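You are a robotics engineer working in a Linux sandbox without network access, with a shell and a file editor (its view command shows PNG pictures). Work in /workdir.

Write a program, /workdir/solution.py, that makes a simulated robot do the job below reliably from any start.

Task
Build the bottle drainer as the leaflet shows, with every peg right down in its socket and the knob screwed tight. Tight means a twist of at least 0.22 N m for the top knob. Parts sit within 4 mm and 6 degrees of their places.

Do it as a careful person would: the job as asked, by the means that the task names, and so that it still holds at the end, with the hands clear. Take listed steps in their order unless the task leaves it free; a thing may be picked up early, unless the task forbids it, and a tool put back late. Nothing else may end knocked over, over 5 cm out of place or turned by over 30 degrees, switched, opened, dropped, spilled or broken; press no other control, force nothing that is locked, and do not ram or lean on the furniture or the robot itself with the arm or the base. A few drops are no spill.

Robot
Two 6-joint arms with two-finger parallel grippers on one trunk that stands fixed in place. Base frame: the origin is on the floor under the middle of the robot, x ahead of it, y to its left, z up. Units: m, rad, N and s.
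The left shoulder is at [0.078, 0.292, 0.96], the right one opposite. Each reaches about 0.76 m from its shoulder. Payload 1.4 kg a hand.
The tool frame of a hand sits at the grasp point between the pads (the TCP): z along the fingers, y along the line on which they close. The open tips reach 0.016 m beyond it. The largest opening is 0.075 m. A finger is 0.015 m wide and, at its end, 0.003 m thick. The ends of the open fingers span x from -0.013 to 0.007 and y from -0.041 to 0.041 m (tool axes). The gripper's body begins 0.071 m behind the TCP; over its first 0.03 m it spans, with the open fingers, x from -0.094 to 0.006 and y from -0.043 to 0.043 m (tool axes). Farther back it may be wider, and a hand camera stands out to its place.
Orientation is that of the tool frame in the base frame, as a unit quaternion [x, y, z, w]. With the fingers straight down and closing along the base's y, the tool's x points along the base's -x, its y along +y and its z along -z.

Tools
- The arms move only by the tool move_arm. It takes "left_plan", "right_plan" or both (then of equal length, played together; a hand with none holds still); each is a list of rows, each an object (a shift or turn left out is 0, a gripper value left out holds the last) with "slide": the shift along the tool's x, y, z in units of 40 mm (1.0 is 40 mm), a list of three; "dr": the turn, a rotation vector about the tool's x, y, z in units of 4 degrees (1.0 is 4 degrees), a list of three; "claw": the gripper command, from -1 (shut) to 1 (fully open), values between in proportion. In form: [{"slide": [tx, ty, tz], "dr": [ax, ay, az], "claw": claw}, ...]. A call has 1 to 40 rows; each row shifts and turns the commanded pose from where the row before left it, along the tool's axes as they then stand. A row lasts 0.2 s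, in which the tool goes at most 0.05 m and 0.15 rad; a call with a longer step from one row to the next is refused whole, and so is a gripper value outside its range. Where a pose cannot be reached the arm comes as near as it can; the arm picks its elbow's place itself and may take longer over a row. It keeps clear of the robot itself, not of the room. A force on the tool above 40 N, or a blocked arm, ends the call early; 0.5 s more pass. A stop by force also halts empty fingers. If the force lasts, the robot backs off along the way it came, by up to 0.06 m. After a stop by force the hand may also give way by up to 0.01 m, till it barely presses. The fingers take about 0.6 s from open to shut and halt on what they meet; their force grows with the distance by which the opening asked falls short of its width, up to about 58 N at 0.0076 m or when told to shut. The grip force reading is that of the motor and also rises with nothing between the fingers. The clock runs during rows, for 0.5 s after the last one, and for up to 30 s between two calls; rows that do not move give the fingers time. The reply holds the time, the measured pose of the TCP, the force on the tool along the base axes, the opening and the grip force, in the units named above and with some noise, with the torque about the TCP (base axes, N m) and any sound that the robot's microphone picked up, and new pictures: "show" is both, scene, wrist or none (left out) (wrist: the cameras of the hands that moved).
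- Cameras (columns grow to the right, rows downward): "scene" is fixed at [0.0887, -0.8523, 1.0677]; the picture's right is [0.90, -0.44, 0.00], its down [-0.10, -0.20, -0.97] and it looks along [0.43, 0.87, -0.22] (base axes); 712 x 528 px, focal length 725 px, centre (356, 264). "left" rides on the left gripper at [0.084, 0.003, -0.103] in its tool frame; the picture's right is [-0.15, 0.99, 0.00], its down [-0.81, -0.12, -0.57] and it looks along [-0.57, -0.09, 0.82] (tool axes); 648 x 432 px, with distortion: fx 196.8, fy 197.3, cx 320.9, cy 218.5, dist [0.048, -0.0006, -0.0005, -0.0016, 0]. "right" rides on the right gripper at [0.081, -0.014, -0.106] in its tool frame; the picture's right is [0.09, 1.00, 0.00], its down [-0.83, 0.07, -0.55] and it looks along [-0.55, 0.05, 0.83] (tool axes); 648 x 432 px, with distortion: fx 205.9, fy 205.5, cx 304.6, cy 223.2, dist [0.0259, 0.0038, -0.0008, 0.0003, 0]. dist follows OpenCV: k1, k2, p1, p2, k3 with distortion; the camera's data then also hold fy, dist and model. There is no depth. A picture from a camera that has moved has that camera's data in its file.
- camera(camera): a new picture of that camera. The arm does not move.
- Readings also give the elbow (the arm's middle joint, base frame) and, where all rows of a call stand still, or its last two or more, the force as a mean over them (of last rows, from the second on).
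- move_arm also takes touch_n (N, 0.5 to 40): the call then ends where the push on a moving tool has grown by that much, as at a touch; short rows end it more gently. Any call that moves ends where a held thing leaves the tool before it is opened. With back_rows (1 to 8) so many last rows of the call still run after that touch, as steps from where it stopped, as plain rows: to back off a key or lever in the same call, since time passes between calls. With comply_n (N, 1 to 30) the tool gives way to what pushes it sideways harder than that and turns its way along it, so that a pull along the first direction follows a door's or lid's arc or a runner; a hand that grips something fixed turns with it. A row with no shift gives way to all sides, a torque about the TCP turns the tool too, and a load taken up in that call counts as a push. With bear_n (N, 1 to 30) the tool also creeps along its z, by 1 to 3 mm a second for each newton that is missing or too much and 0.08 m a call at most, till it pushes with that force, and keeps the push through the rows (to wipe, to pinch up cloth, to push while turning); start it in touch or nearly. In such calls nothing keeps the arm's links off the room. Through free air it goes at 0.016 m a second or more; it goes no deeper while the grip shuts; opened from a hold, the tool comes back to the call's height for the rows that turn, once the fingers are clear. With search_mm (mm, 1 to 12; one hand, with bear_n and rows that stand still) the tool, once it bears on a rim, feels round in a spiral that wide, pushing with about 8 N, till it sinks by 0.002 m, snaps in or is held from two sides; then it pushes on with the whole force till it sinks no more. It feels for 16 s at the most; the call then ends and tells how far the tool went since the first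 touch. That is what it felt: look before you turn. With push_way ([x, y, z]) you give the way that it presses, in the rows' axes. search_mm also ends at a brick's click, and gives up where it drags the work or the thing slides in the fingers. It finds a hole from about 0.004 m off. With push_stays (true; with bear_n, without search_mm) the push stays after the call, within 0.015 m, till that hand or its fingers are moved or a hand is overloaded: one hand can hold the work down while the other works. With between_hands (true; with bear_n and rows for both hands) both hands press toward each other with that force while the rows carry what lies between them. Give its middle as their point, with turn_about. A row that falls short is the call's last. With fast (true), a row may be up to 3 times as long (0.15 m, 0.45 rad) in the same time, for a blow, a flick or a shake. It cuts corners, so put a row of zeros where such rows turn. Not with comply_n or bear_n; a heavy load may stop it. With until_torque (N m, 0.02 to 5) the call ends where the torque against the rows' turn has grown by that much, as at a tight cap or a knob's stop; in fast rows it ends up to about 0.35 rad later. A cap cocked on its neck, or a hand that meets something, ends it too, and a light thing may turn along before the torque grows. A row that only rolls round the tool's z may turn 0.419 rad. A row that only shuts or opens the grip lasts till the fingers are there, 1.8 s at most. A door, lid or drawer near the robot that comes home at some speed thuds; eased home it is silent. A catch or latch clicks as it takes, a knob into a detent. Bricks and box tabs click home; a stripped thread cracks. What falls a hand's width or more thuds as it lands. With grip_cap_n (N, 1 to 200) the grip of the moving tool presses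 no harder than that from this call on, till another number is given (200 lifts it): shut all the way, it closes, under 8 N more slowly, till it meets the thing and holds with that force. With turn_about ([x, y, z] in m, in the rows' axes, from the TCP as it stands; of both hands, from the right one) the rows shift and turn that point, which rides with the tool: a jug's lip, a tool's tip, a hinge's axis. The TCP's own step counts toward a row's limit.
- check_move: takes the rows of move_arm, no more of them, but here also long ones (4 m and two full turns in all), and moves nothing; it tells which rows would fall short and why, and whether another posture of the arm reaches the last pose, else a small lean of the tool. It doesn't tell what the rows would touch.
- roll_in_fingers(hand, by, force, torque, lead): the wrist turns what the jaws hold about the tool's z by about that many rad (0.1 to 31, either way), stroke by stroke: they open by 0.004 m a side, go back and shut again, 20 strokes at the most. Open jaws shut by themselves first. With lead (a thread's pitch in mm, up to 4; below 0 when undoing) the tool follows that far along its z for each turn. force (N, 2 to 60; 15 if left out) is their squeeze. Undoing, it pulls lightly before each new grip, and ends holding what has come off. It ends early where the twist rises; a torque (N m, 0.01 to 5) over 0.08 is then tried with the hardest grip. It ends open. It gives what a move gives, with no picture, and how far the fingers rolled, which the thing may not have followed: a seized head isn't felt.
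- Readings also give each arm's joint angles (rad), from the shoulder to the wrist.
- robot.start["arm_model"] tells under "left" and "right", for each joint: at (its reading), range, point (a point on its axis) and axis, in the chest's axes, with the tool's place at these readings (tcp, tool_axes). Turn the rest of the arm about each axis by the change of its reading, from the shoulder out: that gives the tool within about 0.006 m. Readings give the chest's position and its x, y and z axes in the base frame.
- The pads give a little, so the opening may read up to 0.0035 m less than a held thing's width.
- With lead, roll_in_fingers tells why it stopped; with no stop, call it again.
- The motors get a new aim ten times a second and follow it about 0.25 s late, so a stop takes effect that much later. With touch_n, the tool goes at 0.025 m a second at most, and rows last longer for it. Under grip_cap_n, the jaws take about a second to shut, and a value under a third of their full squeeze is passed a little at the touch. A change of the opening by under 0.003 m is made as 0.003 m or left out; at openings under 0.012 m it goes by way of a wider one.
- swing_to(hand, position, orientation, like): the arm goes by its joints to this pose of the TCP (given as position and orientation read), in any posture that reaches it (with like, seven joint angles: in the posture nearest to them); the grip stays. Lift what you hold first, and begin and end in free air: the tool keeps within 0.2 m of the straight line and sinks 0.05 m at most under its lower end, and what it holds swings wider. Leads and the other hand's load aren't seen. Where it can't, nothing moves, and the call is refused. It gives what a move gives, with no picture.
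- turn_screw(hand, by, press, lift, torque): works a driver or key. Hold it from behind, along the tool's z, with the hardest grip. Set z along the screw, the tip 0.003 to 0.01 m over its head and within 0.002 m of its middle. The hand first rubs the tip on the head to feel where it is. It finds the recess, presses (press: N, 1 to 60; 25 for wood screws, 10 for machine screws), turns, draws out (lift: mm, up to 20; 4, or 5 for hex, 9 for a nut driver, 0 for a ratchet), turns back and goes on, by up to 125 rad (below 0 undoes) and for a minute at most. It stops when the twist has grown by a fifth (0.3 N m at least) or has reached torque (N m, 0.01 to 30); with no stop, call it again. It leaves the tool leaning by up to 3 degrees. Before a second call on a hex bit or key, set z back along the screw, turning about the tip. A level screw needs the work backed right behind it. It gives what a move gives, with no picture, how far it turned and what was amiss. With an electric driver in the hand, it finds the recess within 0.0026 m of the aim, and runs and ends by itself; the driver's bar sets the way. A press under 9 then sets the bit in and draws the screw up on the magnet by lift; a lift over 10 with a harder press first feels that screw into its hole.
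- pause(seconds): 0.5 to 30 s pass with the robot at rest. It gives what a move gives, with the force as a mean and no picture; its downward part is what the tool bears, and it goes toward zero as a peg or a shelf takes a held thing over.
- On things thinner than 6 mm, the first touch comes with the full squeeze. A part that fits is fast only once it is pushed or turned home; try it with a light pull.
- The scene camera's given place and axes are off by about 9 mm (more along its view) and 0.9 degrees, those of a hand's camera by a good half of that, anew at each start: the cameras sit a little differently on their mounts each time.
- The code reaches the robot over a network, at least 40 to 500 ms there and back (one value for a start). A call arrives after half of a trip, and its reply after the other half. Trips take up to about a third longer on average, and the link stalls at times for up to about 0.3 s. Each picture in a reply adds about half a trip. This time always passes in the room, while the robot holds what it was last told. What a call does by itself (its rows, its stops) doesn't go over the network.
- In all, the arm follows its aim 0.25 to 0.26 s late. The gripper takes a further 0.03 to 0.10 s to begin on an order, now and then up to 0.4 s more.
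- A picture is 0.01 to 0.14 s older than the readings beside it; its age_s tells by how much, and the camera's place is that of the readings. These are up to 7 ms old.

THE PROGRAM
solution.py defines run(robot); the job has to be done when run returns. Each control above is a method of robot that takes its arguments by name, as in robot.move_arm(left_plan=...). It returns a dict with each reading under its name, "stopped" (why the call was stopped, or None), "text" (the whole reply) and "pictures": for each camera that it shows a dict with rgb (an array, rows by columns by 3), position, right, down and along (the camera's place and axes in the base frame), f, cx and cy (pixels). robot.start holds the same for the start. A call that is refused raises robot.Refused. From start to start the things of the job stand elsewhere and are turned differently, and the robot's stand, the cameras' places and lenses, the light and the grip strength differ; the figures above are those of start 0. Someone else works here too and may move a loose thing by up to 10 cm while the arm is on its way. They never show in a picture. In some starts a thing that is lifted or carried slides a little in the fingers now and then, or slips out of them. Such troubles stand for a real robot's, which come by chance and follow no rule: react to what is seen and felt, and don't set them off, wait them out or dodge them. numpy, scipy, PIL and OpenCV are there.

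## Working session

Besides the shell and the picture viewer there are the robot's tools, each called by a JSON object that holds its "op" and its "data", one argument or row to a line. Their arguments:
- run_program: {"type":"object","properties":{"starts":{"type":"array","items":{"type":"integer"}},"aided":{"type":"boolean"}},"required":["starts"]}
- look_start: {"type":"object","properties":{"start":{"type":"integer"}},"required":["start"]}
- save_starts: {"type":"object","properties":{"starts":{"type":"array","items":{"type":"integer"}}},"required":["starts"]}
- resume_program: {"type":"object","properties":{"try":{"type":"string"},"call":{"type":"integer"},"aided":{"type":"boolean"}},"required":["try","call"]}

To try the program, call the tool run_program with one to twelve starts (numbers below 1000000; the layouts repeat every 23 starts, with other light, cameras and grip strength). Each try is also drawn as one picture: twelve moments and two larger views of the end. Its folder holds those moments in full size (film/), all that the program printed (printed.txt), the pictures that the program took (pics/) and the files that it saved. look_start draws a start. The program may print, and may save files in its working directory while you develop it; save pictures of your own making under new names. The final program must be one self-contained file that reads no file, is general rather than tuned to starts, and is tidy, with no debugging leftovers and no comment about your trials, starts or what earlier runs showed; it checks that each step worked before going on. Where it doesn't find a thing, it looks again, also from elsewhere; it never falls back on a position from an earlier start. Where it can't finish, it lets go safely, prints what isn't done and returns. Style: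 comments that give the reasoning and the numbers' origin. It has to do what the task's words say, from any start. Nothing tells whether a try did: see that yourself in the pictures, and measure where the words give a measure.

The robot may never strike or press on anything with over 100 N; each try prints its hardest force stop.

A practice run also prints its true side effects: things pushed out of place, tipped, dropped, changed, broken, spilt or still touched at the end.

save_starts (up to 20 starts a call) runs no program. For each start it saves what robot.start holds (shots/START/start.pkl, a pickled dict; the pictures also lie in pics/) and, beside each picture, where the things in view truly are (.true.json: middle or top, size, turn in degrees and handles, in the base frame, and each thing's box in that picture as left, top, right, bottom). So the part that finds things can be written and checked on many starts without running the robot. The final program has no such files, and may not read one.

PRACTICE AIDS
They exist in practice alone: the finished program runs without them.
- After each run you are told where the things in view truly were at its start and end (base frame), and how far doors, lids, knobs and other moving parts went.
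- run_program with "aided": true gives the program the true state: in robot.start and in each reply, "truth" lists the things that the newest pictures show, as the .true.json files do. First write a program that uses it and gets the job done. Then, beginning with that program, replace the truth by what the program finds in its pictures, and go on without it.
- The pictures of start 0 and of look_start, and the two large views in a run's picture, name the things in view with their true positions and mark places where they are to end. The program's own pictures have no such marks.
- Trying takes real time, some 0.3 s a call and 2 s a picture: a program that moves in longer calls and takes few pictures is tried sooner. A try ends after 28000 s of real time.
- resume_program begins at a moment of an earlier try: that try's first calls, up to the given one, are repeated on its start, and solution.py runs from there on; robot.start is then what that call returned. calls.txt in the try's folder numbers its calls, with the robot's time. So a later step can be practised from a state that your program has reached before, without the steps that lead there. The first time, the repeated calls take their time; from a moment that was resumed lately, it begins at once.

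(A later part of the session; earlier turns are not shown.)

```bash
cd /workdir && cat src/85_handle.py
```

```text
# ---------------------------------------------------------------- taking and fitting parts

WAYS = np.arange(30, 390, 15) * DEG     # the ways round a part; every fourth has the pads on a hexagon's flats

# How each part is taken: the height of the grasp point, its width there, its weight in N, and the
# least, best and greatest pitch of the hand against its axis. A pitched hand lets the post pass
# the gripper's body and gives the camera a view from the side.
Grip = collections.namedtuple('Grip', 'height width weight pitches')
GRIPS = {'peg': Grip(99 * MM, 13 * MM, 0.15, (10, 20, 70)),
         'spacer': Grip(45 * MM, 32 * MM, 0.3, (30, 45, 65)),
         'knob': Grip(24 * MM, 33.4 * MM, 0.3, (15, 35, 70)),
         'dish': Grip(178 * MM, 16 * MM, 0.0, (25, 40, 70)),
         **{name: Grip(48 * MM, 28 * MM, 1.8, (30, 50, 65)) for name in MOUTHS}}
SLACK = 15 * MM         # how much wider than a part the fingers open
ABOVE = 45 * MM         # from this far above its grasp the hand comes straight down
DOWN_ENOUGH = 2.8 * MM      # 4 mm are allowed, and the pictures tell a part's height to about 1 mm
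LIFTS = np.array([shift(z * EZ) for z in (0, ABOVE / 2, ABOVE)])


class Seat:
    """Where a part belongs: its pose on the parent, and how far above that it first meets the parent."""

    def __init__(self, name, parent, local, entry):
        self.name, self.parent, self.local, self.entry = name, parent, local, entry
        self.period = 4 if name in MOUTHS else 1        # of the ways round, every so many fit
        self.sweep = 5 if name == 'knob' and entry else 0       # and by so many it is then turned in
        self.allowed = DOWN_ENOUGH + entry * (name == 'knob')   # how proud it may be when it is let go
        self.part, self.checked = None, False

    def pose(self, level):
        """The part's pose at this height above where it first meets the parent."""
        return rigid(self.parent.pose() @ self.local @ shift(self.entry * EZ)) @ shift(level * EZ)

    @property
    def depth(self):
        return self.entry * norm(self.parent.pose()[:3, 0])

    def offset(self, thing):
        """Where a part's foot is, seen from where it first meets the parent."""
        return apply(inv(self.pose(0)), thing.pose()[:3, 3])

    def put(self, thing, yaw, proud):
        self.part, self.checked = thing, False
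        thing.put(self.parent, self.local @ pose(rot(yaw * EZ), proud * EZ), np.zeros(6))
        sigma = spread(0.3, 4 if self.entry else 0.15, 0.7, 2.5 * (thing.name in MOUTHS))
        thing.belief.loosen(thing.at, adjoint(pose(self.local[:3, :3])) * sigma)

    @property
    def proud(self):
        """How far its part is from being right down."""
        return self.offset(self.part)[2] + self.depth

    def push(self, force):
        T = self.pose(0)
        return wrench(-force * T[:3, 2], T[:3, 3])

    def costs(self, space, grips):
        """For each grip (the hand's pose on the part), turned in 24 steps, how hard it is to fit the part."""
        levels = np.array([self.pose(z) for z in (0, 30 * MM, -min(self.depth, 42 * MM))])
        cost = space.cost(levels @ hinge(2, WAYS - WAYS[0])[:, None] @ grips[:, None, None])
        return np.max([np.roll(cost, k, 1) for k in range(self.sweep + 1)], axis=0)


Option = collections.namedtuple('Option', 'cost arm thing grip seat')


class Fitter(Crew):
    """Takes parts and fits them to their seats."""

    def opening(self, name):
        return GRIPS[name].width * self.table.scale + SLACK

    def grips(self, name):
        """The hand's poses on a part, by kind and by way round, and what speaks against each."""
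        least, best, most = GRIPS[name].pitches
        # Holding a broad part with only the fingers' ends gains some reach.
        pitch, short = np.array(list(itertools.product(
            range(least, most + 1, 5), (0, 1) if GRIPS[name].width > 20 * MM else (0,)))).T[..., None]
        poses = shift(GRIPS[name].height * self.table.scale * EZ) @ slant(WAYS, pitch * DEG)
        poses[..., 3] -= 9 * MM * short[..., None] * poses[..., 2]
        askew = {'dish': (0, np.inf, np.inf, np.inf), **dict.fromkeys(MOUTHS, (0, 0.7, np.inf, 0.7))}.get(name, 0)
        return poses, ((pitch - best) / 30) ** 2 + 0.7 * short + np.resize(askew, len(WAYS))

    def taking(self, arm, thing, ignore=()):
        """How hard each grip is to reach on a thing where it is."""
        grips, against = self.grips(thing.name)
        space = Space(self.scene, arm, self.opening(thing.name), [thing, *ignore], alone=True)
        return against + space.cost(LIFTS @ rigid(thing.pose()) @ grips[:, :, None])

    def options(self, things, seats, ignore=()):
        """For each seat, the easiest way to bring one of these things to it."""
        grips, best = self.grips(things[0].name)[0], {}
        for arm in self.arms:
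            taking = np.array([self.taking(arm, thing, ignore) for thing in things])
            space = Space(self.scene, arm, self.opening(things[0].name), [*things, *ignore], alone=True)
            for seat in seats if np.isfinite(taking.min()) else ():
                fitting = seat.costs(space, grips[:, 0]).reshape(len(grips), -1, seat.period).min(1)
                cost = taking + np.tile(fitting, len(WAYS) // seat.period) + 0.3 * self.parked(arm)
                k, i, j = np.unravel_index(cost.argmin(), cost.shape)
                if seat not in best or cost.min() < best[seat].cost:
                    best[seat] = Option(cost.min(), arm, things[k], grips[i, j], seat)
        return [best.get(seat, Option(np.inf, None, None, None, seat)) for seat in seats]

    def grasp(self, arm, thing, grip, way_in=EZ):
        """Comes down on a thing, guided by the hand's camera, and shuts the fingers on it."""
        def hand_at(lift):
            return shift(lift * way_in) @ rigid(thing.pose()) @ grip

        self.park(self.other(arm))
        self.go(arm, arm.hand.solve(hand_at(ABOVE)), self.opening(thing.name))
        self.confirm(arm, thing, hand_at)
        arm.way_out = arm.hand.pose()
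        arm.slide(hand_at(0), free=True)
        self.close_in(arm, thing, hand_at)

    def confirm(self, arm, thing, hand_at):
        planned = hand_at(0)
        view = self.look(arm)
        if not self.scene.located(thing) or self.scene.shows(view, thing, 0.3) is False \
                or norm((hand_at(0) - planned)[:3, 3]) > 10 * MM or norm(rotvec(hand_at(0) @ inv(planned))) > 0.2:
            raise Trouble(f'the {thing.name} is not where it was')

    def close_in(self, arm, thing, hand_at):
        """Shuts the fingers once a picture shows them to stand right."""
        for _ in range(5):
            self.confirm(arm, thing, hand_at)
            log(1, '   at grasp', ((inv(hand_at(0)) @ arm.hand.pose())[:3, 3] * 1e3).round(1))
            if norm((hand_at(0) - arm.hand.pose())[:3, 3]) < 3.5 * MM:
                return self.shut(arm, thing)
            arm.slide(hand_at(12 * MM), free=True)
            arm.slide(hand_at(0), free=True)
        raise Trouble(f'the hand does not settle on the {thing.name}')

    def shut(self, arm, thing):
        arm.jaws(0)
        log(1, '   shut', arm.hand.gap, round(GRIPS[thing.name].width * self.table.scale, 4))
        if not self.holds(arm, thing):
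            raise Trouble(f'the fingers missed the {thing.name}')

    def holds(self, arm, thing):
        # The pads give by up to 3.5 mm, and a hub is 4 mm wider over its corners.
        return abs(arm.hand.gap - GRIPS[thing.name].width * self.table.scale) < 5 * MM

    def take(self, arm, thing, grip, way_out=ABOVE * EZ):
        self.grasp(arm, thing, grip, unit(way_out))
        root = self.scene.root(thing)
        thing.pass_to(arm.hand)
        # Shutting fingers bring a part to their middle and set its axis along their pads.
        T, point = thing.local, GRIPS[thing.name].height * self.table.scale * EZ
        R = swing(T[:3, 2], T[:3, 2] * [1, 0, 1]) @ T[:3, :3]
        if thing.name in MOUTHS:
            R = R @ rot(wrap(np.arctan2(R[1, 1], R[1, 0]), 60 * DEG) * EZ)
        thing.local = pose(R, apply(T, point) * [1, 0, 1] - R @ point)
        thing.loosen(GRIPPED, pivot=np.zeros(3))
        self.scene.belief.loosen(thing.at, np.r_[0, 0, 0, 3 * DEG * R[:, 2]][:, None] * (thing.name in MOUTHS))
        if root is not thing:
            root.loosen(spread(2, 0, 0, 2))
        arm.bear(GRIPS[thing.name].weight * self.table.scale ** 3)
        arm.way_out = shift(way_out) @ arm.hand.pose()
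        self.back_off(arm)
        self.watch(arm, thing)

    def watch(self, arm, thing, over=None):
        """Looks how a part sits in the fingers, and at whatever else is in view."""
        if not self.holds(arm, thing):
            raise Trouble(f'the {thing.name} slipped out of the fingers')
        thing.loosen(0.3 * GRIPPED * [1, 1, 1, 1, 2.5 if thing.name == 'peg' else 1, 1], pivot=np.zeros(3))
        view = arm.view()
        if over in (self.scene.green, self.scene.red):
            self.scene.find_tip(view, thing)
        return self.look(arm, view)

    def enter(self, arm, thing, seat):
        """Brings a held part over its seat, lines it up by eye and leads it in.

        The arm comes to rest a millimetre or two off, by chance. So the part goes down in small steps:
        the first ones teach the arm its lag, and each of the last is another chance at a light force.
        Gives a function that tells the hand's pose for each level of the part.
        """
        def hand_at(level, twist=0.0, aside=(0, 0, 0)):
            return seat.pose(level) @ turn((way + twist) * EZ) @ inv(thing.in_parent()) @ shift(aside)

        def sinks(level, **how):
            arm.slide(hand_at(level, **how), 2.5 * MM)
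            log(1, '   in', (seat.offset(thing) * 1e3).round(1), (rotvec(inv(seat.pose(0) @ turn(way * EZ)) @ rigid(thing.pose())) / DEG).round(1), arm.force)
            return seat.offset(thing)[2] < level + 4.5 * MM and norm(seat.offset(thing)[:2]) < 6 * MM

        space = Space(self.scene, arm, self.opening(thing.name), [thing])
        cost = seat.costs(space, inv(thing.in_parent())[None])[0, ::seat.period]
        if np.isinf(cost.min()):
            raise Trouble(f"the {thing.name} can't be fitted as it sits in the fingers")
        way = WAYS[cost.argmin() * seat.period] - WAYS[0]
        self.park(self.other(arm))
        self.go(arm, arm.hand.solve(hand_at(30 * MM)))
        self.watch(arm, thing)
        log(1, '   at 30', (seat.offset(thing) * 1e3).round(1))
        arm.way_out = hand_at(30 * MM)
        for aside in mm((0, 0, 0), (0, 0, 0), (-2, 0, 0), (2, 0, 0), (0, -1.5, 0), (0, 1.5, 0)):
            arm.slide(hand_at(10 * MM), 4 * MM, free=True)
            self.watch(arm, thing, seat.parent)
            log(1, '   at 10', (seat.offset(thing) * 1e3).round(1))
            for level in mm(7, 4.5, 2.5, 1.5, 1):
                arm.slide(hand_at(level, aside=aside), 2.5 * MM, free=level > 2 * MM)
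                log(1, '   near', (seat.offset(thing) * 1e3).round(1))
                if level < 3 * MM and norm(seat.offset(thing)[:2]) < 1.3 * MM + norm(aside):
                    break
            if seat.entry < 10 * MM or [sinks(level, aside=aside) for level in mm(-2.5, -4, -5.5, -8)][-1]:
                break
            self.scene.root(seat.parent).loosen(spread(1, 0, 0, 1))
        else:
            raise Trouble(f'the {thing.name} does not go in')
        if thing.name in MOUTHS and seat.entry:
            taper = (HEX_TOP - POST) * self.table.scale
            for twist in (0, 0, 4, -4, 8, -8, 13, -13, 19, -19):
                if sinks(taper - 10 * MM, twist=twist * DEG):
                    way += twist * DEG
                    break
                sinks(taper + 10 * MM)
            else:
                raise Trouble(f'the {thing.name} does not pass onto the hexagon')
        return hand_at

    def press_home(self, arm, thing, seat, hand_at):
        """Pushes a peg in, harder and harder, till it is down."""
        # Aiming 3 mm ahead adds up to 8 N; from about 30 N on the peg slides between the pads.
        force = 4
        while force < 26:
            before = seat.offset(thing)[2]
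            arm.slide(hand_at(before - 3 * MM), MM, wrenches=seat.push(force))
            *aside, level = seat.offset(thing)
            log(1, '   push', force, (seat.offset(thing) * 1e3).round(1), round(seat.depth * 1e3, 1), (arm.force @ seat.pose(0)[:3, :3]).round(1))
            if np.hypot(*aside) > 12 * MM or force < 15 and level < -seat.depth - 6 * MM:
                raise Trouble('the peg has missed its socket')
            if force >= 10 and level < 1.5 * MM - seat.depth and (level > before - MM or force >= 19):
                return
            force += 3 * (level > before - 5 * MM)

    def lower(self, arm, thing, seat, hand_at):
        """Leads a part down the post as far as the open hand has room."""
        levels = np.linspace(-min(30 * MM, seat.depth), -seat.depth, 50)
        q = arm.hand.solve(np.array([hand_at(level) for level in levels]))
        space = Space(self.scene, arm, self.opening(thing.name), [thing])
        barred = (arm.hand.leeway(q) < 0.03) | ~(space.clearance(np.nan_to_num(q)) > 4 * MM)
        arm.slide(hand_at(levels[max(0, np.argmax(np.r_[barred, True]) - 1)]))
        log(1, '   lowered', (seat.offset(thing) * 1e3).round(1), round(seat.depth * 1e3, 1), arm.force)

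    def release(self, arm, thing, seat, proud=0.0):
        """Lets a part go in its seat, looks how it has settled, and draws the hand off it."""
        T, axis = inv(seat.pose(0)) @ rigid(thing.pose()), seat.pose(0)[:3, 2]
        arm.bear(0)
        arm.way_out = shift(max(ABOVE, -20 * MM - T[2, 3]) * axis) @ arm.hand.pose()
        seat.put(thing, heading(T) - wrap(heading(T), 60 * DEG), proud)
        arm.jaws(self.opening(thing.name))
        self.scene.root(thing).loosen(spread(1.5, 0, 0, 1.5))
        view = self.look(arm)
        compare(self)
        seat.checked = not seat.entry or self.gauge(view, seat) < seat.allowed
        self.back_off(arm)

    def gauge(self, view, seat):
        """How far a view shows a part to be from right down; inf if it doesn't show the part there."""
        thing, was = seat.part, (seat.part.local, self.scene.belief.save())
        yaw = heading(inv(seat.local) @ thing.in_parent())
        # A peg's sides fit at any depth, and only its end tells, so each depth is tried.
        for deepest in sorted({SOCKET, max(SOCKET, seat.entry)}):
            fit = self.scene.likeliest(view, thing, np.arange(0, deepest, 5 * MM), lambda z: seat.put(thing, yaw, z), 0)
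            doubt = np.sqrt(np.trace(self.scene.belief.P[thing.at, thing.at][:3, :3]))
            log(1, '   proud', round(seat.proud * 1e3, 1), round(fit.score, 2), round(fit.seen.sum()), round(doubt * 1e3, 1))
            if fit.score > (0.47 if thing.name == 'peg' else 0.33) and doubt < 1.5 * MM:
                return abs(seat.proud)
        thing.local = was[0]
        self.scene.belief.restore(was[1])
        return np.inf
```

```bash
cd /workdir && cat src/88_turn.py src/80_job.py
```

```text
# ---------------------------------------------------------------- turning the knob and the dish
# The hand can't point straight down at the post's height, so it can't turn the knob by its wrist
# alone: the whole hand swings round the post instead.

STROKE = 120 * DEG      # about the most that an arm can swing round the post
STILL = np.zeros(3)
TIGHT = 0.5             # N m: the 0.22 asked for, and twice the 0.13 that the joints' friction can feign
SWAY = 20 * MM          # how far the dish is slid to and fro while it is turned
NEAREST = 0.46          # with its middle no nearer than this x, the dish is clear of the table's edge


class Turner(Fitter):
    """Screws the knob, and turns or shifts the whole drainer to bring a seat within easy reach."""

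    def arc(self, T, spin, move=STILL, steps=None):
        """The poses of something that goes round the post by spin while the post shifts by move."""
        k = np.linspace(0, 1, steps or 2 + int(abs(spin) / 0.11 + norm(move) / 0.005))
        foot = shift(self.dish.pose()[:3, 3])
        about = foot @ hinge(2, k * spin) @ inv(foot)
        about[:, :3, 3] += k[:, None] * move
        return about @ T[..., None, :, :]

    def plan_swing(self, handle, spin, move=STILL):
        """The arm and the grip on the handle that suit a swing best, and the share of it that they manage."""
        grips, plans = self.grips(handle.name)[0], []
        for arm in self.arms:
            taking = self.taking(arm, handle) + 0.3 * self.parked(arm)
            space = Space(self.scene, arm, self.opening(handle.name), self.scene.group(self.dish), alone=True)
            for share in (1, 0.75, 0.5, 0.3):
                poses = self.arc(rigid(handle.pose()) @ grips, share * spin, share * move, 5)
                cost = taking + space.cost(np.concatenate([LIFTS[-1] @ poses[:, :, -1:], poses], axis=2))
                plans.append((cost.min() - 4 * np.log(share), arm, grips.reshape(-1, 4, 4)[cost.argmin()], share))
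        cost, arm, grip, share = min(plans, key=lambda plan: plan[0])
        log(1, '   swing plan', handle.name, round(spin / DEG), move, arm.name, round(cost, 1), share, round(np.arccos(-grip[2, 2]) / DEG))
        if np.isinf(cost):
            raise Trouble(f"no hand can swing the {handle.name}")
        return arm, grip, share

    def let_go(self, arm, handle, spins, moved=True):
        """Opens the fingers after a swing, and finds by which of these angles the dish has turned."""
        arm.jaws(self.opening(handle.name))
        view, yaw = arm.view(), heading(self.dish.in_parent())
        self.dish.loosen(spread(3, 0, 0, 0))
        for hub in (self.scene.green, self.scene.red):
            if hub.parent is self.dish and moved:
                hub.loosen(spread(0.3, 0, 0.3, 2))      # the play on the hexagon
        self.scene.likeliest(view, self.dish, spins, lambda spin: self.dish.face(yaw + spin, 5 * DEG), 15)
        view = self.look(arm, view)
        log(1, '   turned', round(wrap(heading(self.dish.in_parent()) - yaw, 2 * np.pi) / DEG), self.dish.pose()[:2, 3])
        compare(self)
        return view

    def swing(self, arm, spin, wrenches):
        """Swings a hand that grips the knob round the post."""
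        try:
            arm.follow(self.arc(arm.hand.pose(), spin)[1:], wrenches=wrenches)
        finally:
            arm.way_out = LIFTS[-1] @ arm.hand.pose()
        log(1, '   swung', arm.force, arm.torque, arm.hand.gap)

    def dragged(self, arm, start):
        """How far a hand that grips the drainer has shifted the post since it had this pose."""
        post = np.r_[self.dish.pose()[:2, 3], start[2, 3]]
        return (apply(arm.hand.pose() @ inv(start), post) - post) * [1, 1, 0]

    def start_knob(self, arm, knob, seat, hand_at):
        """Presses the knob on the stud and turns it; then tries with a light pull whether it has caught."""
        arm.slide(hand_at(-MM), MM, wrenches=seat.push(3))
        log(1, '   on stud', (seat.offset(knob) * 1e3).round(1), arm.force)
        self.swing(arm, -seat.sweep * 15 * DEG, seat.push(4))
        level = seat.offset(knob)[2]
        arm.slide(shift(8 * MM * EZ) @ arm.hand.pose(), 2 * MM)
        log(1, '   pulled', round((seat.offset(knob)[2] - level) * 1e3, 1), arm.force)
        if seat.offset(knob)[2] > level + 4 * MM:
            raise Trouble('the knob has not caught the thread')

    def tighten(self, seat):
        """Screws the knob down stroke by stroke, till it is so tight that the dish turns along."""
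        knob = seat.part
        arm, grip, share = self.plan_swing(knob, -STROKE)
        spin, levels = -share * STROKE, []
        self.grasp(arm, knob, grip)
        while True:
            start = arm.hand.pose()
            self.swing(arm, spin, seat.push(2))
            twist = arm.torque[2]
            knob.loosen(spread(0.1, 1, 0, 0))
            if twist > 0.25:
                self.dish.local = shift(self.dragged(arm, start)) @ self.dish.local
            self.let_go(arm, knob, np.linspace(0, spin, 13 if twist > 0.25 else 1), twist > 0.25)
            levels.append(seat.proud)
            log(1, '   knob', len(levels), round(seat.proud * 1e3, 1), twist)
            if twist > TIGHT:
                break
            # The thread takes it down by 1.25 mm a turn, through the 8 mm of the stud.
            if len(levels) * -spin > 10 * 2 * np.pi:
                raise Trouble('the knob does not get tight')
            arm.follow(self.arc(rigid(knob.pose()) @ grip, spin)[-2::-1], free=True)
            arm.way_out = LIFTS[-1] @ arm.hand.pose()
            self.close_in(arm, knob, lambda lift: shift(lift * EZ) @ rigid(knob.pose()) @ grip)
        self.back_off(arm)
        if seat.proud > 3.5 * MM:
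            raise Trouble('the knob is stuck above the red hub')

    def shove(self, handle, spin, move):
        """Turns the drainer clockwise, which keeps the knob tight, and shifts it.

        The heavy dish takes 0.75 N m to turn, and at 0.5 N m the post's hexagon pries the fingers
        open. While it slides it turns much more easily, so it is walked round, to and fro.
        """
        arm, grip, share = self.plan_swing(handle, spin, move)
        spin, move = share * spin, share * move
        sway = max(SWAY * Shape.ring(12), key=lambda m: self.room(m + move / 2) - 0.1 * m[0]) * (spin != 0)
        self.grasp(arm, handle, grip)
        stations = list(self.arc(arm.hand.pose(), spin, move, 2 + int(abs(spin) / (11 * DEG) + norm(move) / 0.02))[1:])
        lift, drag, gap = 0 if handle.name in MOUTHS else 7, 9, arm.hand.gap
        for step in range(2 * len(stations) + 4):
            start, target = arm.hand.pose(), shift(sway * (step % 2 == 0)) @ stations[0]
            way = unit((target - start)[:3, 3] * [1, 1, 0])
            arm.slide(target, 5 * MM, wrenches=wrench(drag * way + lift * EZ, target[:3, 3], 0.4 * np.sign(spin) * EZ))
            turned = turn(rotvec(arm.hand.pose() @ inv(start)) * EZ)
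            self.dish.local = shift(self.dragged(arm, start)) @ self.dish.local @ turned
            arm.way_out = LIFTS[-1] @ arm.hand.pose()
            # The arm gives by 3 mm for each newton of friction that wasn't allowed for.
            short = (target - arm.hand.pose())[:3, 3] @ way
            drag = np.clip(drag + 0.6 * short / (3 * MM), 3, 20)
            log(1, '   walk', len(stations), round(short * 1e3, 1), round(drag, 1), ((arm.hand.pose() - target)[:3, 3] * 1e3).round(1), arm.force, arm.torque[2], round((arm.hand.gap - gap) * 1e3, 1))
            if arm.hand.gap < gap + 0.9 * MM and short < 6 * MM:
                if len(stations) == 1 and (step % 2 or not spin):
                    break
                stations = stations[1:] or stations
        # Only the round knob can have slipped between the pads.
        slips = np.arange(0, -spin * (handle.name == 'knob') + DEG, 10 * DEG)
        self.let_go(arm, handle, slips)
        self.back_off(arm)

    def room(self, move):
        """The gap, up to 12 mm, that the dish would have to the things around it after a shift."""
        solids = merge(t.shape.placed(t.pose()) for t in self.scene.known() if not t.rides_on(self.dish))
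        rim = np.c_[RIM * Shape.ring(48) + 0.022 * EZ, np.full(48, 3 * MM)]
        return gaps(carry(shift(move) @ self.dish.pose(), rim), solids, 12 * MM).min()

    def free_moves(self):
        """The shifts of the dish, toward the robot or aside, for which there is room."""
        x, least = self.dish.pose()[0, 3], min(8 * MM, self.room(STILL))
        for way in Shape.ring(16)[4:13]:
            for move in way * np.arange(0.02, 0.15, 0.02)[:, None]:
                if x + move[0] < min(NEAREST, x - MM) or self.room(move) < least:
                    break
                yield move

    def better_place(self, things, seats, cost):
        """A turn (for pegs) or shift of the drainer after which the next part is much easier to fit, or None."""
        if things[0].name == 'peg':
            changes = [(-spin, STILL) for spin in np.arange(30, 360, 30) * DEG]
        else:
            changes = [(0.0, move) for move in self.free_moves()]
        moved = [Seat(s.name, self.table, inv(self.table.pose()) @ self.arc(s.pose(-s.depth), *change, 2)[1], s.depth)
                 for change in changes for s in seats]
        costs = np.reshape([o.cost for o in self.options(things, moved, self.scene.group(self.dish))], (-1, len(seats)))
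        merit = [np.exp(-c - 0.2 * abs(spin) - 12 * norm(move)).sum() * (c.min() < cost - 1)
                 for c, (spin, move) in zip(costs, changes)]
        log(1, '   better place', np.round(merit, 2))
        return changes[np.argmax(merit)] if any(merit) else None
# ---------------------------------------------------------------- looking about

class Crew:
    """Both arms and what their cameras have shown."""

    # Views that together cover an arm's half of the table: x, y, the hand's pitch and its turn aside.
    SURVEY = (0.42, 0.42, 10, 0), (0.62, 0.46, 20, -30), (0.68, 0.2, 50, 25), (0.6, 0.04, 20, 0), (0.42, 0.12, 15, -25)

    def __init__(self, robot):
        self.scene = Scene()
        self.table, self.dish = self.scene.table, self.scene.dish
        self.arms = [Arm(robot, self.scene.belief, name, side) for name, side in (('left', -1), ('right', 1))]
        self.scene.cameras = [arm.camera for arm in self.arms]

    def other(self, arm):
        return self.arms[arm is self.arms[0]]

    def nearest(self, point):
        return sorted(self.arms, key=lambda arm: norm(point - shoulder(arm.side)))

    @staticmethod
    def rest(arm):
        """The posture in which an arm waits: drawn in, high, and turned away from the work."""
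        return arm.hand.solve(shift((0.27, -0.47 * arm.side, 1.03)) @ slant(-0.7 * arm.side, 25 * DEG))

    def parked(self, arm):
        return norm((self.rest(arm) - arm.hand.q) * LEVER) < 0.04

    def park(self, arm):
        if not self.parked(arm):
            arm.play(Space(self.scene, arm).route(self.rest(arm)), free=True)

    def go(self, arm, q, opening=None):
        space = Space(self.scene, arm, None if opening is None else max(opening, arm.opening))
        arm.play(space.route(q), opening=opening, free=True)

    @staticmethod
    def back_off(arm):
        if arm.way_out is not None:
            T, arm.way_out = arm.way_out, None
            arm.slide(T, free=True)

    def look(self, arm, view=None):
        view = view or arm.view()
        T0 = arm.hand.pose()  # dev
        self.scene.update(view)
        trace(self, arm, view, T0)
        return view

    def look_at(self, arm, point, distance, pitch, aside=0.0):
        self.park(self.other(arm))
        self.go(arm, Space(self.scene, arm).viewpoint(arm.camera, np.array(point), distance, pitch, aside))
        return self.look(arm)

    def wake(self):
        """Lifts both hands above the post's height."""
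        for arm in self.arms:
            arm.relax()
            x, y, z = arm.hand.pose()[:3, 3]
            bearing = arm.side * arm.hand.q[0]
            up = arm.hand.solve(shift((x, y, max(z, 1.02))) @ slant(bearing, np.arange(10, 70, 10) * DEG))
            arm.play(np.linspace(arm.hand.q, up[np.argmax(arm.hand.leeway(up) > 0.1)], 7), opening=OPEN)

    def survey(self):
        """Looks over the whole table from above. This also measures the errors of arms and cameras."""
        scene, fingers, taken = self.scene, finger_outline(OPEN), []
        prior = scene.belief.P.copy()
        for arm in self.arms:
            self.park(self.other(arm))
            for x, y, pitch, aside in self.SURVEY:
                point = np.array([x, -arm.side * y, self.table.height])
                self.go(arm, Space(scene, arm).viewpoint(arm.camera, point, 0.36, pitch * DEG, arm.side * aside * DEG))
                view = arm.view()
                T0 = arm.hand.pose()  # dev
                Fit(scene.belief, view, [Limb(arm.hand, 6, fingers)], [])
                scene.update(view)
                trace(self, arm, view, T0)
                taken.append((arm, view, [(a.hand.motors, a.hand.drive) for a in self.arms]))
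        # The first pictures were fitted from poor guesses; go through them all again from the good one.
        scene.belief.P = prior
        for thing in scene.things:
            if thing.parent is self.table:
                thing.loosen(STANDING)
        for arm, view, postures in taken:
            for a, posture in zip(self.arms, postures):
                a.hand.moved(*posture)
            T0 = arm.hand.pose()  # dev
            fit = Fit(scene.belief, view, [Limb(arm.hand, 6, fingers)], [])
            log(2, '   fingers', round(fit.score, 2), (scene.belief.x[arm.camera.at] * 1e3).round(1))
            scene.update(view)
            trace(self, arm, view, T0)

    def seek(self, things):
        """Looks for any one of these things: where it was last, then over the whole table from three angles."""
        last = [(*t.pose()[:2, 3], 25, aside) for t in things[:1] if t.parent for aside in (0, 40)]
        table = [(x, side * y, pitch + raised, turned - side * aside) for raised, turned in ((0, 0), (15, 45), (15, -45))
                 for side in (1, -1) for x, y, pitch, aside in self.SURVEY]
        for x, y, pitch, aside in last + table:
            if any(self.scene.located(t) for t in things):
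                return
            point = np.array([x, y, self.table.height])
            self.look_at(self.nearest(point)[0], point, 0.3, pitch * DEG, aside * DEG)
        raise Trouble(f"the {things[0].name} can't be found")

    def find_key(self):
        """Finds which way the post's hexagon faces, from its edges in a close view."""
        for thing in [self.dish, *self.scene.racks]:
            self.seek([thing])
        self.scene.surveyed = True
        point = apply(self.dish.pose(), 0.13 * EZ)
        view = self.look_at(self.nearest(point)[0], point, 0.14, 45 * DEG)
        if not self.scene.shows(view, self.dish):
            raise Trouble('the dish is not where it was')
        self.dish.shape = KEYED_DISH
        self.scene.likeliest(view, self.dish, np.arange(0, 60, 10) * DEG, lambda yaw: self.dish.face(yaw, 10 * DEG), 0)
```

```bash
cd /workdir && cat src/60_scene.py src/70_arm.py
```

```text
# ---------------------------------------------------------------- finding and following things

WORK_REACH = 0.82       # no part farther than this from both shoulders can be taken
STANDING = spread(60, 0.15, 0.05, 12)       # on the table, anywhere near
IN_RACK = spread(0.3, 0.3, 0.5, 0)
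SLID = np.r_[mm(4, 0.3, 4), np.array([1.5, 8, 1.5]) * DEG]      # between the pads, in the tool's axes
GRIPPED = np.r_[mm(0.5, 0.5, 0.3), np.array([0.6, 2, 0.6]) * DEG]


def colour_masks(view, grey):
    """Which pixels have which material's colour, judged against the grey of the table.

    Taking ratios to the table removes the camera's colour cast and the strength of the light.
    """
    r, g, b = np.moveaxis(np.log((view.smooth + 10) / (grey + 10)), 2, 0)
    light, warm = (r + g + b) / 3, r - b
    plain = (np.abs(warm) < 0.3) & (np.abs(r - g) < 0.2) & (np.abs(b - g) < 0.25)
    wood = (warm > 0.22) & (r - g > 0.03) & (r - g < 0.6) & (g - b > 0.1)
    return {'red hub': r - g > 0.65, 'green hub': (g - r > 0.22) & (g - b > 0.12),
            'dish': plain & (light > 0.35), 'knob': plain & (light < -0.45),
            'rack': wood & (light > -1.0), 'peg': wood & (light > -0.4), 'spacer': wood & (light > -0.5),
            'table': plain & (np.abs(warm) < 0.18) & (light > -0.7) & (light < 0.3)}


def templates(thing):
    """The ways a thing may stand, each with points inside it and points on the table around it."""
    name, ring = thing.name, Shape.ring(12)
    if name == 'dish':
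        return [(T, np.vstack([0.05 * ring, 0.095 * ring]) + 0.02 * EZ, 0.14 * ring + 0.02 * EZ)
                for T in hinge(2, heading(thing.local) + np.array([0, -20, 20] if thing.parent else [0]) * DEG)]
    if name == 'rack':
        top = np.array([mm(x, y, 28) for x in (0, -36, 36) for y in (0, -56, -28, 28, 56)])
        around = np.clip(ring * 0.12, mm(-62, -82, 0), mm(62, 82, 0)) + 0.014 * EZ
        return [(T, apply(T, top), apply(T, around)) for T in hinge(2, np.arange(0, 360, 15) * DEG)]
    core = SHAPES[name].balls[:, :3]
    if name in MOUTHS:
        return [(T, apply(T, core), 0.07 * ring + 0.02 * EZ) for T in hinge(2, np.arange(0, 60, 15) * DEG)]
    core = np.vstack([core, *(p + 0.009 * ring[::3] for p in core)])
    return [(np.eye(4), core, 0.034 * ring + 0.015 * EZ)]


def enough(thing):
    """The share of its edges that a thing shows at the least; a hub's own faces differ little in shade."""
    return 0.34 if thing.name in MOUTHS else 0.47


class Scene:
    """The things of the job and where they are believed to be."""

    def __init__(self):
        self.belief = Belief()
        self.table = Table(self.belief)
        names = ['dish', 'green hub', 'red hub', 'spacer', 'knob'] + ['rack'] * 2 + ['peg'] * 12
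        self.things = [Thing(self.table, name) for name in names]
        self.dish, self.green, self.red, self.spacer, self.knob = self.things[:5]
        self.racks, self.pegs = self.things[5:7], self.things[7:]
        for k, peg in enumerate(self.pegs):
            peg.put(self.racks[k // 6], RACK_HOLES[k % 6], IN_RACK)
        self.cameras, self.surveyed = [], False
        x, y = np.mgrid[0.17:0.88:0.006, -0.72:0.72:0.006].reshape(2, -1)
        self.cells = np.c_[x, y, 0 * x][np.hypot(x - 0.06, np.abs(y) - 0.3) < WORK_REACH]

    def known(self):
        return [t for t in self.things if t.base]

    def located(self, thing):
        return thing.base is not None and not self.root(thing).lost

    def group(self, thing):
        return [t for t in self.things if t.rides_on(thing)]

    def hiders(self, view):
        """All that can block a camera's view."""
        other = next(c for c in self.cameras if c is not view.camera)
        limbs = [Limb(other.hand, k, shape) for k, shape in [*LINKS.items(), (6, other.shape)]]
        return [view.camera.hand, other.hand, *limbs, *self.known()]

    def fit(self, view, things, span=35):
        return Fit(self.belief, view, things, self.hiders(view), span)

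    def in_view(self, view, things):
        if not things:
            return []
        return [t for t, seen in zip(things, Outline(view, things, self.hiders(view)).seen) if seen > 3]

    def follow(self, view):
        """Corrects the belief by a picture, and notes in the view how well each thing shows in it."""
        things, before = self.in_view(view, self.known()), self.belief.save()
        view.report, view.fitted = {}, []
        while things:
            fit = self.fit(view, things)
            view.report.update(zip(things, zip(fit.hits, fit.seen, fit.whole)))
            # What isn't where it should be must not pull the rest off.
            there = [t for t in things if self.support(view, t) > 0.3 and self.support(view, self.root(t)) > 0.33]
            if len(there) == len(things) and fit.score > 0.4:
                view.fitted = things
                return
            self.belief.restore(before)
            things = there if len(there) < len(things) else []

    def second_try(self, view, before, things, loosen):
        """Fits a view again from an earlier belief with more doubt; keeps that if these things fit much better."""
        def hits():
            return sum(view.report[t][0] for t in things if t in view.fitted)

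        first, notes, to_beat = self.belief.save(), (view.report, view.fitted), 1.08 * hits() + 3
        self.belief.restore(before)
        loosen()
        self.follow(view)
        log(1, '   second try', len(things), hits() > to_beat, round(hits()), round(to_beat))
        if hits() < to_beat:
            self.belief.restore(first)
            view.report, view.fitted = notes

    def likeliest(self, view, thing, choices, put, span):
        """Puts a thing in each of several ways, and keeps the one that fits the picture best."""
        before, trials = self.belief.save(), []
        for choice in choices:
            put(choice)
            fit = self.fit(view, self.group(thing), span)
            trials.append((fit.hits.sum() - 0.3 * fit.seen.sum(), thing.local, self.belief.save(), fit))
            self.belief.restore(before)
        log(1, '   likeliest', thing.name, [round(t[0]) for t in trials])
        _, thing.local, after, fit = max(trials, key=lambda trial: trial[0])
        self.belief.restore(after)
        return fit

    def find_tip(self, view, peg):
        """Finds how far a peg that is held over a hub has pivoted between the pads.

        The edge of its tip is easily mistaken for the socket's, so this goes by where the wood's
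        colour gives way to green, to red or to the dark of the hole.
        """
        pivots = np.arange(-14, 14, 0.4) * DEG
        T = inv(view.camera.pose()) @ peg.parent.pose() @ hinge(1, pivots) @ peg.in_parent()
        tips = np.c_[5 * MM * unit(inv(T)[:, :3, 3] * [1, 1, 0]), np.ones(len(T))]
        colour = np.log(sample(view.smooth, view.project((T @ tips[..., None])[:, :3, 0])) + 10)
        r, g, b = (colour - np.median(colour[:12], axis=0)).T
        wood = (r - g > -0.2) & (r - g < 0.35) & (r + g + b > -3)
        pivot = pivots[np.cumsum(wood - 0.5).argmax()]
        log(1, '   tip', round(pivot / DEG, 1))
        if abs(pivot) > 1.5 * DEG and pivot < pivots[-1]:
            peg.put(peg.parent, turn(pivot * EY) @ peg.in_parent(), GRIPPED, pivot=np.zeros(3))

    @staticmethod
    def root(thing):
        return Scene.root(thing.parent) if isinstance(thing.parent, Thing) else thing

    def tally(self, view, thing):
        return np.sum([view.report.get(t, (0, 0, 0)) for t in self.group(thing)], axis=0)

    def support(self, view, thing):
        """The share of a thing's expected edges, and of those of what it bears, that the view has."""
        hits, seen, _ = self.tally(view, thing)
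        return hits / max(seen, 4)

    def shows(self, view, thing, least=None):
        """True if the view shows the thing where it is believed to be, False if not, None if it can't tell."""
        _, seen, whole = self.tally(view, thing)
        if seen < 12 or seen < min(0.4 * whole, 80):
            return None
        return bool(self.support(view, thing) > (least or enough(thing)))

    def update(self, view):
        """Follows the known things in a picture and searches it for those that are missing."""
        standing = [t for t in self.things if t.parent is self.table]
        for thing in standing:
            thing.loosen(spread(0.2, 0, 0, 0.1))       # so that an early error doesn't stay for good
        before = self.belief.save()
        self.follow(view)
        found, expected, _ = sum((self.tally(view, t) for t in standing), np.zeros(3))
        if found < 0.55 * expected:
            self.second_try(view, before, self.things, view.camera.hand.loosen)
        for thing in self.things:
            if thing.parent is view.camera.hand:
                self.second_try(view, before, [thing], lambda: thing.loosen(SLID, pivot=np.zeros(3)))
        for thing in standing:
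            if self.shows(view, thing) is not None:
                thing.lost = not self.shows(view, thing, 0.3)
        self.search(view, [t for t in self.things if not t.parent
                           or t in standing and (t.lost or self.shows(view, t) is False)])

    def unexplained(self, view, skip):
        """Colour masks of the picture, and a mask of what no hand and no known thing covers."""
        to_camera = inv(view.camera.pose())
        px = np.mgrid[0:view.size[0]:3, 0:view.size[1]:3].T + 1.0
        rays = np.dstack([(px - view.centre) / view.f, np.ones(px.shape[:2])])
        solids = merge(h.shape.placed(to_camera @ h.pose(), 3 * MM) for h in self.hiders(view) if h not in skip)
        free = ~hidden(2 * rays.reshape(-1, 3), solids).reshape(px.shape[:2])
        free = cv2.resize(free.astype(np.uint8), tuple(view.size), interpolation=cv2.INTER_NEAREST) & view.valid
        cells = self.cells[::7]
        cells = cells[(np.abs(cells[:, 0] - 0.55) < 0.22) & (np.abs(cells[:, 1]) < 0.55)]
        px = view.project(apply(to_camera @ self.table.pose(), cells))
        px = px[sample(free, px) > 0]
        grey = np.median(sample(view.smooth, px) if len(px) > 20 else view.smooth.reshape(-1, 3), axis=0)
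        return colour_masks(view, grey), free

    def candidates(self, view, name, masks, free, ways):
        """The poses at which the colours suggest such a thing: a few at each of the likeliest places."""
        to_camera = inv(view.camera.pose()) @ self.table.pose()
        layers = (np.dstack([masks[name], masks['table'], free]) & free[..., None]).astype(np.float32)

        def share(cells, points):
            return sample(layers, view.project(apply(to_camera, cells[:, None] + points))).mean(1).T

        scores = np.zeros((len(ways), len(self.cells)))
        for score, (_, core, around) in zip(scores, ways):
            i = share(self.cells, core[::len(core) // 4])[0] > 0.35
            (inner, _, shown), (outer, table, open_) = share(self.cells[i], core), share(self.cells[i], around)
            score[i] = inner / np.maximum(shown, 0.7) - outer / np.maximum(open_, 0.3) - (table < 0.15)
        for _ in range(4):
            near = norm(self.cells - self.cells[scores.max(0).argmax()]) < norm(ways[0][2]).min()
            local = scores * near
            for k in np.argsort(-local.max(1))[:6]:
                if local[k].max() > max(0.4, local.max() - 0.25):
                    yield local[k].max(), shift(self.cells[local[k].argmax()]) @ ways[k][0]
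            scores[:, near] = 0

    def find(self, view, thing, masks, free):
        """Searches a picture for a thing by its colour, and accepts it if its outline fits there too."""
        group, before, was = self.group(thing), self.belief.save(), (thing.parent, thing.local)
        best = None
        for colour, T in self.candidates(view, thing.name, masks, free, templates(thing)):
            thing.put(self.table, T, STANDING)
            fit = self.fit(view, group, span=12 if thing is self.dish else 8)
            merit = fit.score + 0.2 * colour
            shown = fit.seen.sum() > max(10, 0.65 * Outline(view, group, []).seen.sum(), 0.35 * fit.whole.sum())
            log(2, '   cand', thing.name, T[:2, 3], round(colour, 2), round(fit.score, 2), fit.seen.sum().round(), shown)
            if shown and fit.score > enough(thing) + 0.07 and (best is None or merit > best[0]):
                best = merit, T, self.belief.save(), fit
            self.belief.restore(before)
        thing.parent, thing.local = was
        if best:
            _, thing.local, after, fit = best
            thing.parent, thing.lost = self.table, False
            self.belief.restore(after)
            view.report.update(zip(group, zip(fit.hits, fit.seen, fit.whole)))
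            log(1, '   found', thing.name, thing.pose()[:2, 3], round(fit.score, 2))
        return bool(best)

    def search(self, view, wanted):
        """Looks for these things in a picture, the large ones first."""
        wanted, masks = sorted(wanted, key=lambda t: list(SHAPES).index(t.name)), None
        for thing in list(wanted):
            masks = masks or self.unexplained(view, [t for t in self.things if self.root(t) in wanted])
            if self.find(view, thing, *masks):
                wanted.remove(thing)
                masks = None


# ---------------------------------------------------------------- driving an arm

class Trouble(Exception):
    """A step went otherwise than planned."""


def wrench(force, point, torque=(0, 0, 0)):
    """A force through a point, and a torque, as force and moment about the base's origin."""
    return np.r_[force, np.cross(point, force) + torque]


class Arm:
    """Leads a hand through true postures, making up for its errors, friction and softness.

    Each motor is a spring between its aim and its angle. So the aim has to lead by the friction,
    and by the give under any force that the hand is to exert; what it leads by beyond that tells
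    the force that the hand meets.
    """

    # How far a moving motor trails its aim (rad), how much that grows for each N m of the arm's
    # weight, and how it scatters: all from the readings after many free moves.
    FRICTION = np.array([4.3, 3.7, 9.4, 10.2, 8.4, 6.5]) * 1e-3
    BEARING = np.array([0, 0.3, 0, 0, 0, 0])
    SCATTER = np.array([1.1, 1.6, 1.8, 2.3, 1.2, 1.2]) * 1e-3
    # The commanded pose (m, rad) jitters from call to call, and slowly drifts from the sum of the rows.
    JITTER, DRIFT = np.repeat([[0.45, 1.9], [0.15, 0.25]], 3, axis=1) * 1e-3
    ROW = 0.044, 0.14       # m and rad: a little under what move_arm allows in a row

    def __init__(self, robot, belief, name, side):
        self.robot, self.name, self.side, self.hand = robot, name, side, Hand(belief, side)
        # What the aim has to make up for: friction, drift, the share of the arm's own weight that
        # each motor leaves unbalanced, and the weight in the hand.
        self.trim = Belief()
        self.friction = self.trim.add(0.15 * self.FRICTION, self.FRICTION)
        self.drift, self.balance, self.weight = map(self.trim.add, (3 * self.DRIFT, [0.018] * 6, [0]))
        self.aim, self.give, self.opening = self.motors(robot.start), np.zeros(6), OPEN
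        self.read(robot.start)
        self.camera = Camera(self.hand, robot.start['pictures'][name])
        self.way_out = None     # the pose to which the hand can safely back off from a tight place

    def motors(self, reply):
        """The motors' angles; they come rounded to 0.1 degree, and the TCP's reading refines them."""
        q = np.delete(reply[f'{self.name}_joint angles'], 2)
        F = frames(self.side, q)
        J = jacobian(self.side, F)[:3]
        return q + J.T @ np.linalg.solve(J @ J.T + 0.02 * np.eye(3), reply[f'{self.name}_position'] - F[6][:3, 3])

    def leads(self, q):
        """How far each motor trails its aim in a posture, for each unit of each part of the trim."""
        F = frames(self.side, q)
        J, torques = jacobian(self.side, F), weight_torques(self.side, F)
        return np.c_[np.diag(1 + self.BEARING * np.abs(torques)), damped_inverse(J),
                     np.diag(torques / STIFFNESS), J[2] / STIFFNESS]

    def read(self, reply):
        motors = self.motors(reply)
        self.trim.loosen(self.drift, np.diag(self.DRIFT))
        give = self.give + self.leads(motors)[:, self.weight] @ self.trim.x[self.weight]
        self.hand.moved(motors, np.tanh((self.aim - motors) / 0.002), STIFFNESS * give)
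        self.hand.gap = max(0.0, reply[f'{self.name}_finger_gap'])
        self.force, self.torque = (np.array(reply[f'{self.name}_ft_{k}']) for k in ('force', 'torque'))

    def bear(self, weight):
        """Takes up a load of about this weight, or none."""
        self.trim.forget(self.weight)
        self.trim.x[self.weight] = weight
        self.trim.loosen(self.weight, 0.3 * weight * np.eye(1))

    def relax(self):
        """Sets the aim to where the arm is; after a stop this also makes the aim known again."""
        self.aim, self.give = np.clip(self.hand.motors, LOW + 0.01, HIGH - 0.01), np.zeros(6)
        self.trim.forget(self.drift)
        self.trim.loosen(self.drift, np.diag(3 * self.DRIFT))
        T = fk(self.side, self.aim)
        try:
            self.read(self.robot.swing_to(hand=self.name, position=T[:3, 3].tolist(),
                                          orientation=Rotation.from_matrix(T[:3, :3]).as_quat().tolist(),
                                          like=np.insert(self.aim, 2, 0).tolist()))
        except self.robot.Refused as why:
            print(f'The {self.name} arm could not be set to its reading: {why}')

    def aims(self, path, wrenches):
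        """The aims that take the hand through these postures while it exerts these wrenches."""
        at, ways, x = self.hand.q, None, self.trim.x
        for q, load in zip(path, np.broadcast_to(wrenches, (len(path), 6))):
            leads = self.leads(q)
            friction, weight = (leads[:, k] @ x[k] for k in (self.friction, self.weight))
            drift = leads @ x - friction - weight
            if ways is None:
                ways = np.clip((self.aim - self.hand.motors - self.give - drift - weight) / friction, -1, 1)
            # A joint that hardly has to move keeps the lead that it has.
            at, ways = q, np.sign(q - at) + (ways - np.sign(q - at)) * np.exp(-np.abs(q - at) / 0.0015)
            self.give = load @ screws(self.side, frames(self.side, q)) / STIFFNESS
            ahead = ways * friction + weight + self.give
            sag = self.hand.flex(self.hand.motors_for(q, 1), STIFFNESS * (weight + self.give))
            motors = self.hand.motors_for(q - sag + Hand.PLAY * np.tanh(ahead / 0.002))
            yield np.clip(motors + ahead + drift, LOW - [0, 0, 0.1, 0, 0, 0] + 0.008, HIGH - 0.008)

    def rows(self, start, end):
        """The rows of move_arm from one aim to the next."""
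        for n in itertools.count(1):
            T = fk(self.side, np.linspace(start, end, n + 1))
            steps = [(D[:3, 3], rotvec(D)) for D in inv(T[:-1]) @ T[1:]]
            if np.all(norm(np.array(steps)) < self.ROW):
                return [{'slide': (p / 0.04).tolist(), 'dr': (r / (4 * DEG)).tolist()} for p, r in steps]

    def play(self, path, wrenches=np.zeros(6), opening=None, free=False):
        """Runs through true postures. A move in free air also shows how great the friction is now."""
        rows, motors = [], self.hand.motors
        for aim in self.aims(path, wrenches):
            rows += self.rows(self.aim, aim)
            self.aim = aim
        rows.append({'slide': [0, 0, 0]})
        if opening is not None:
            self.opening, rows[0]['claw'] = opening, float(2 * opening / OPEN - 1)
        for first in range(0, len(rows), 40):
            try:
                reply = self.robot.move_arm(**{f'{self.name}_plan': rows[first:first + 40]})
                self.read(reply)
                why = reply['stopped'] or 'out of reach' in reply['text'] and 'out of reach'
            except self.robot.Refused as refusal:
                why = f'refused: {refusal}'
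            if why:
                self.relax()
                raise Trouble(f'the {self.name} arm stopped short ({why})')
        if free:
            moved = self.hand.motors - motors if len(path) < 4 else path[-1] - path[-4]
            self.learn(np.sign(moved) * (np.abs(moved) > 0.002) * (np.abs(self.hand.motors - motors) > 0.002))

    def learn(self, ways):
        """Updates the trim after a free move that ended going these ways; a joint at rest tells little."""
        leads = self.leads(self.hand.motors)
        resting = (ways == 0) * 0.65 * (leads[:, self.friction] @ self.FRICTION)
        jitter = leads[:, self.drift] * self.JITTER
        leads[:, self.friction] *= ways
        log(3, 'LAG', self.side, *self.hand.motors.round(3), *ways, *((self.aim - self.hand.motors) * 1e3).round(1), self.hand.gap, *(leads @ self.trim.x * 1e3).round(1), *(self.trim.x[6:18] * 1e3).round(1), self.trim.x[-1].round(2))
        self.trim.measure(leads, self.aim - self.hand.motors,
                          np.diag(self.SCATTER ** 2 + resting ** 2) + jitter @ jitter.T)

    def follow(self, poses, **how):
        path = self.hand.solve(poses)
        if self.hand.leeway(path).min() < -0.03:
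            raise Trouble(f"the way is beyond the {self.name} arm's reach")
        self.play(path, **how)

    def slide(self, T, step=6 * MM, **how):
        """Goes straight to a pose, about this far in each row."""
        start = self.hand.pose()
        move, spin = T[:3, 3] - start[:3, 3], rotvec(T @ inv(start))
        n = int(np.ceil((norm(move) + 0.1 * norm(spin)) / step + 1e-6))
        self.follow(np.array([pose(rot(k * spin) @ start[:3, :3], start[:3, 3] + k * move)
                              for k in np.arange(1, n + 1) / n]), **how)

    def jaws(self, opening):
        """Opens or shuts the fingers. Any push is ended first, or the sprung arm would leap."""
        if self.give.any():
            self.play([self.hand.q] * 3)
        self.play([self.hand.q] * 3, opening=opening)

    def view(self):
        return View(self.robot.camera(camera=self.name)['pictures'][self.name], self.camera)
```

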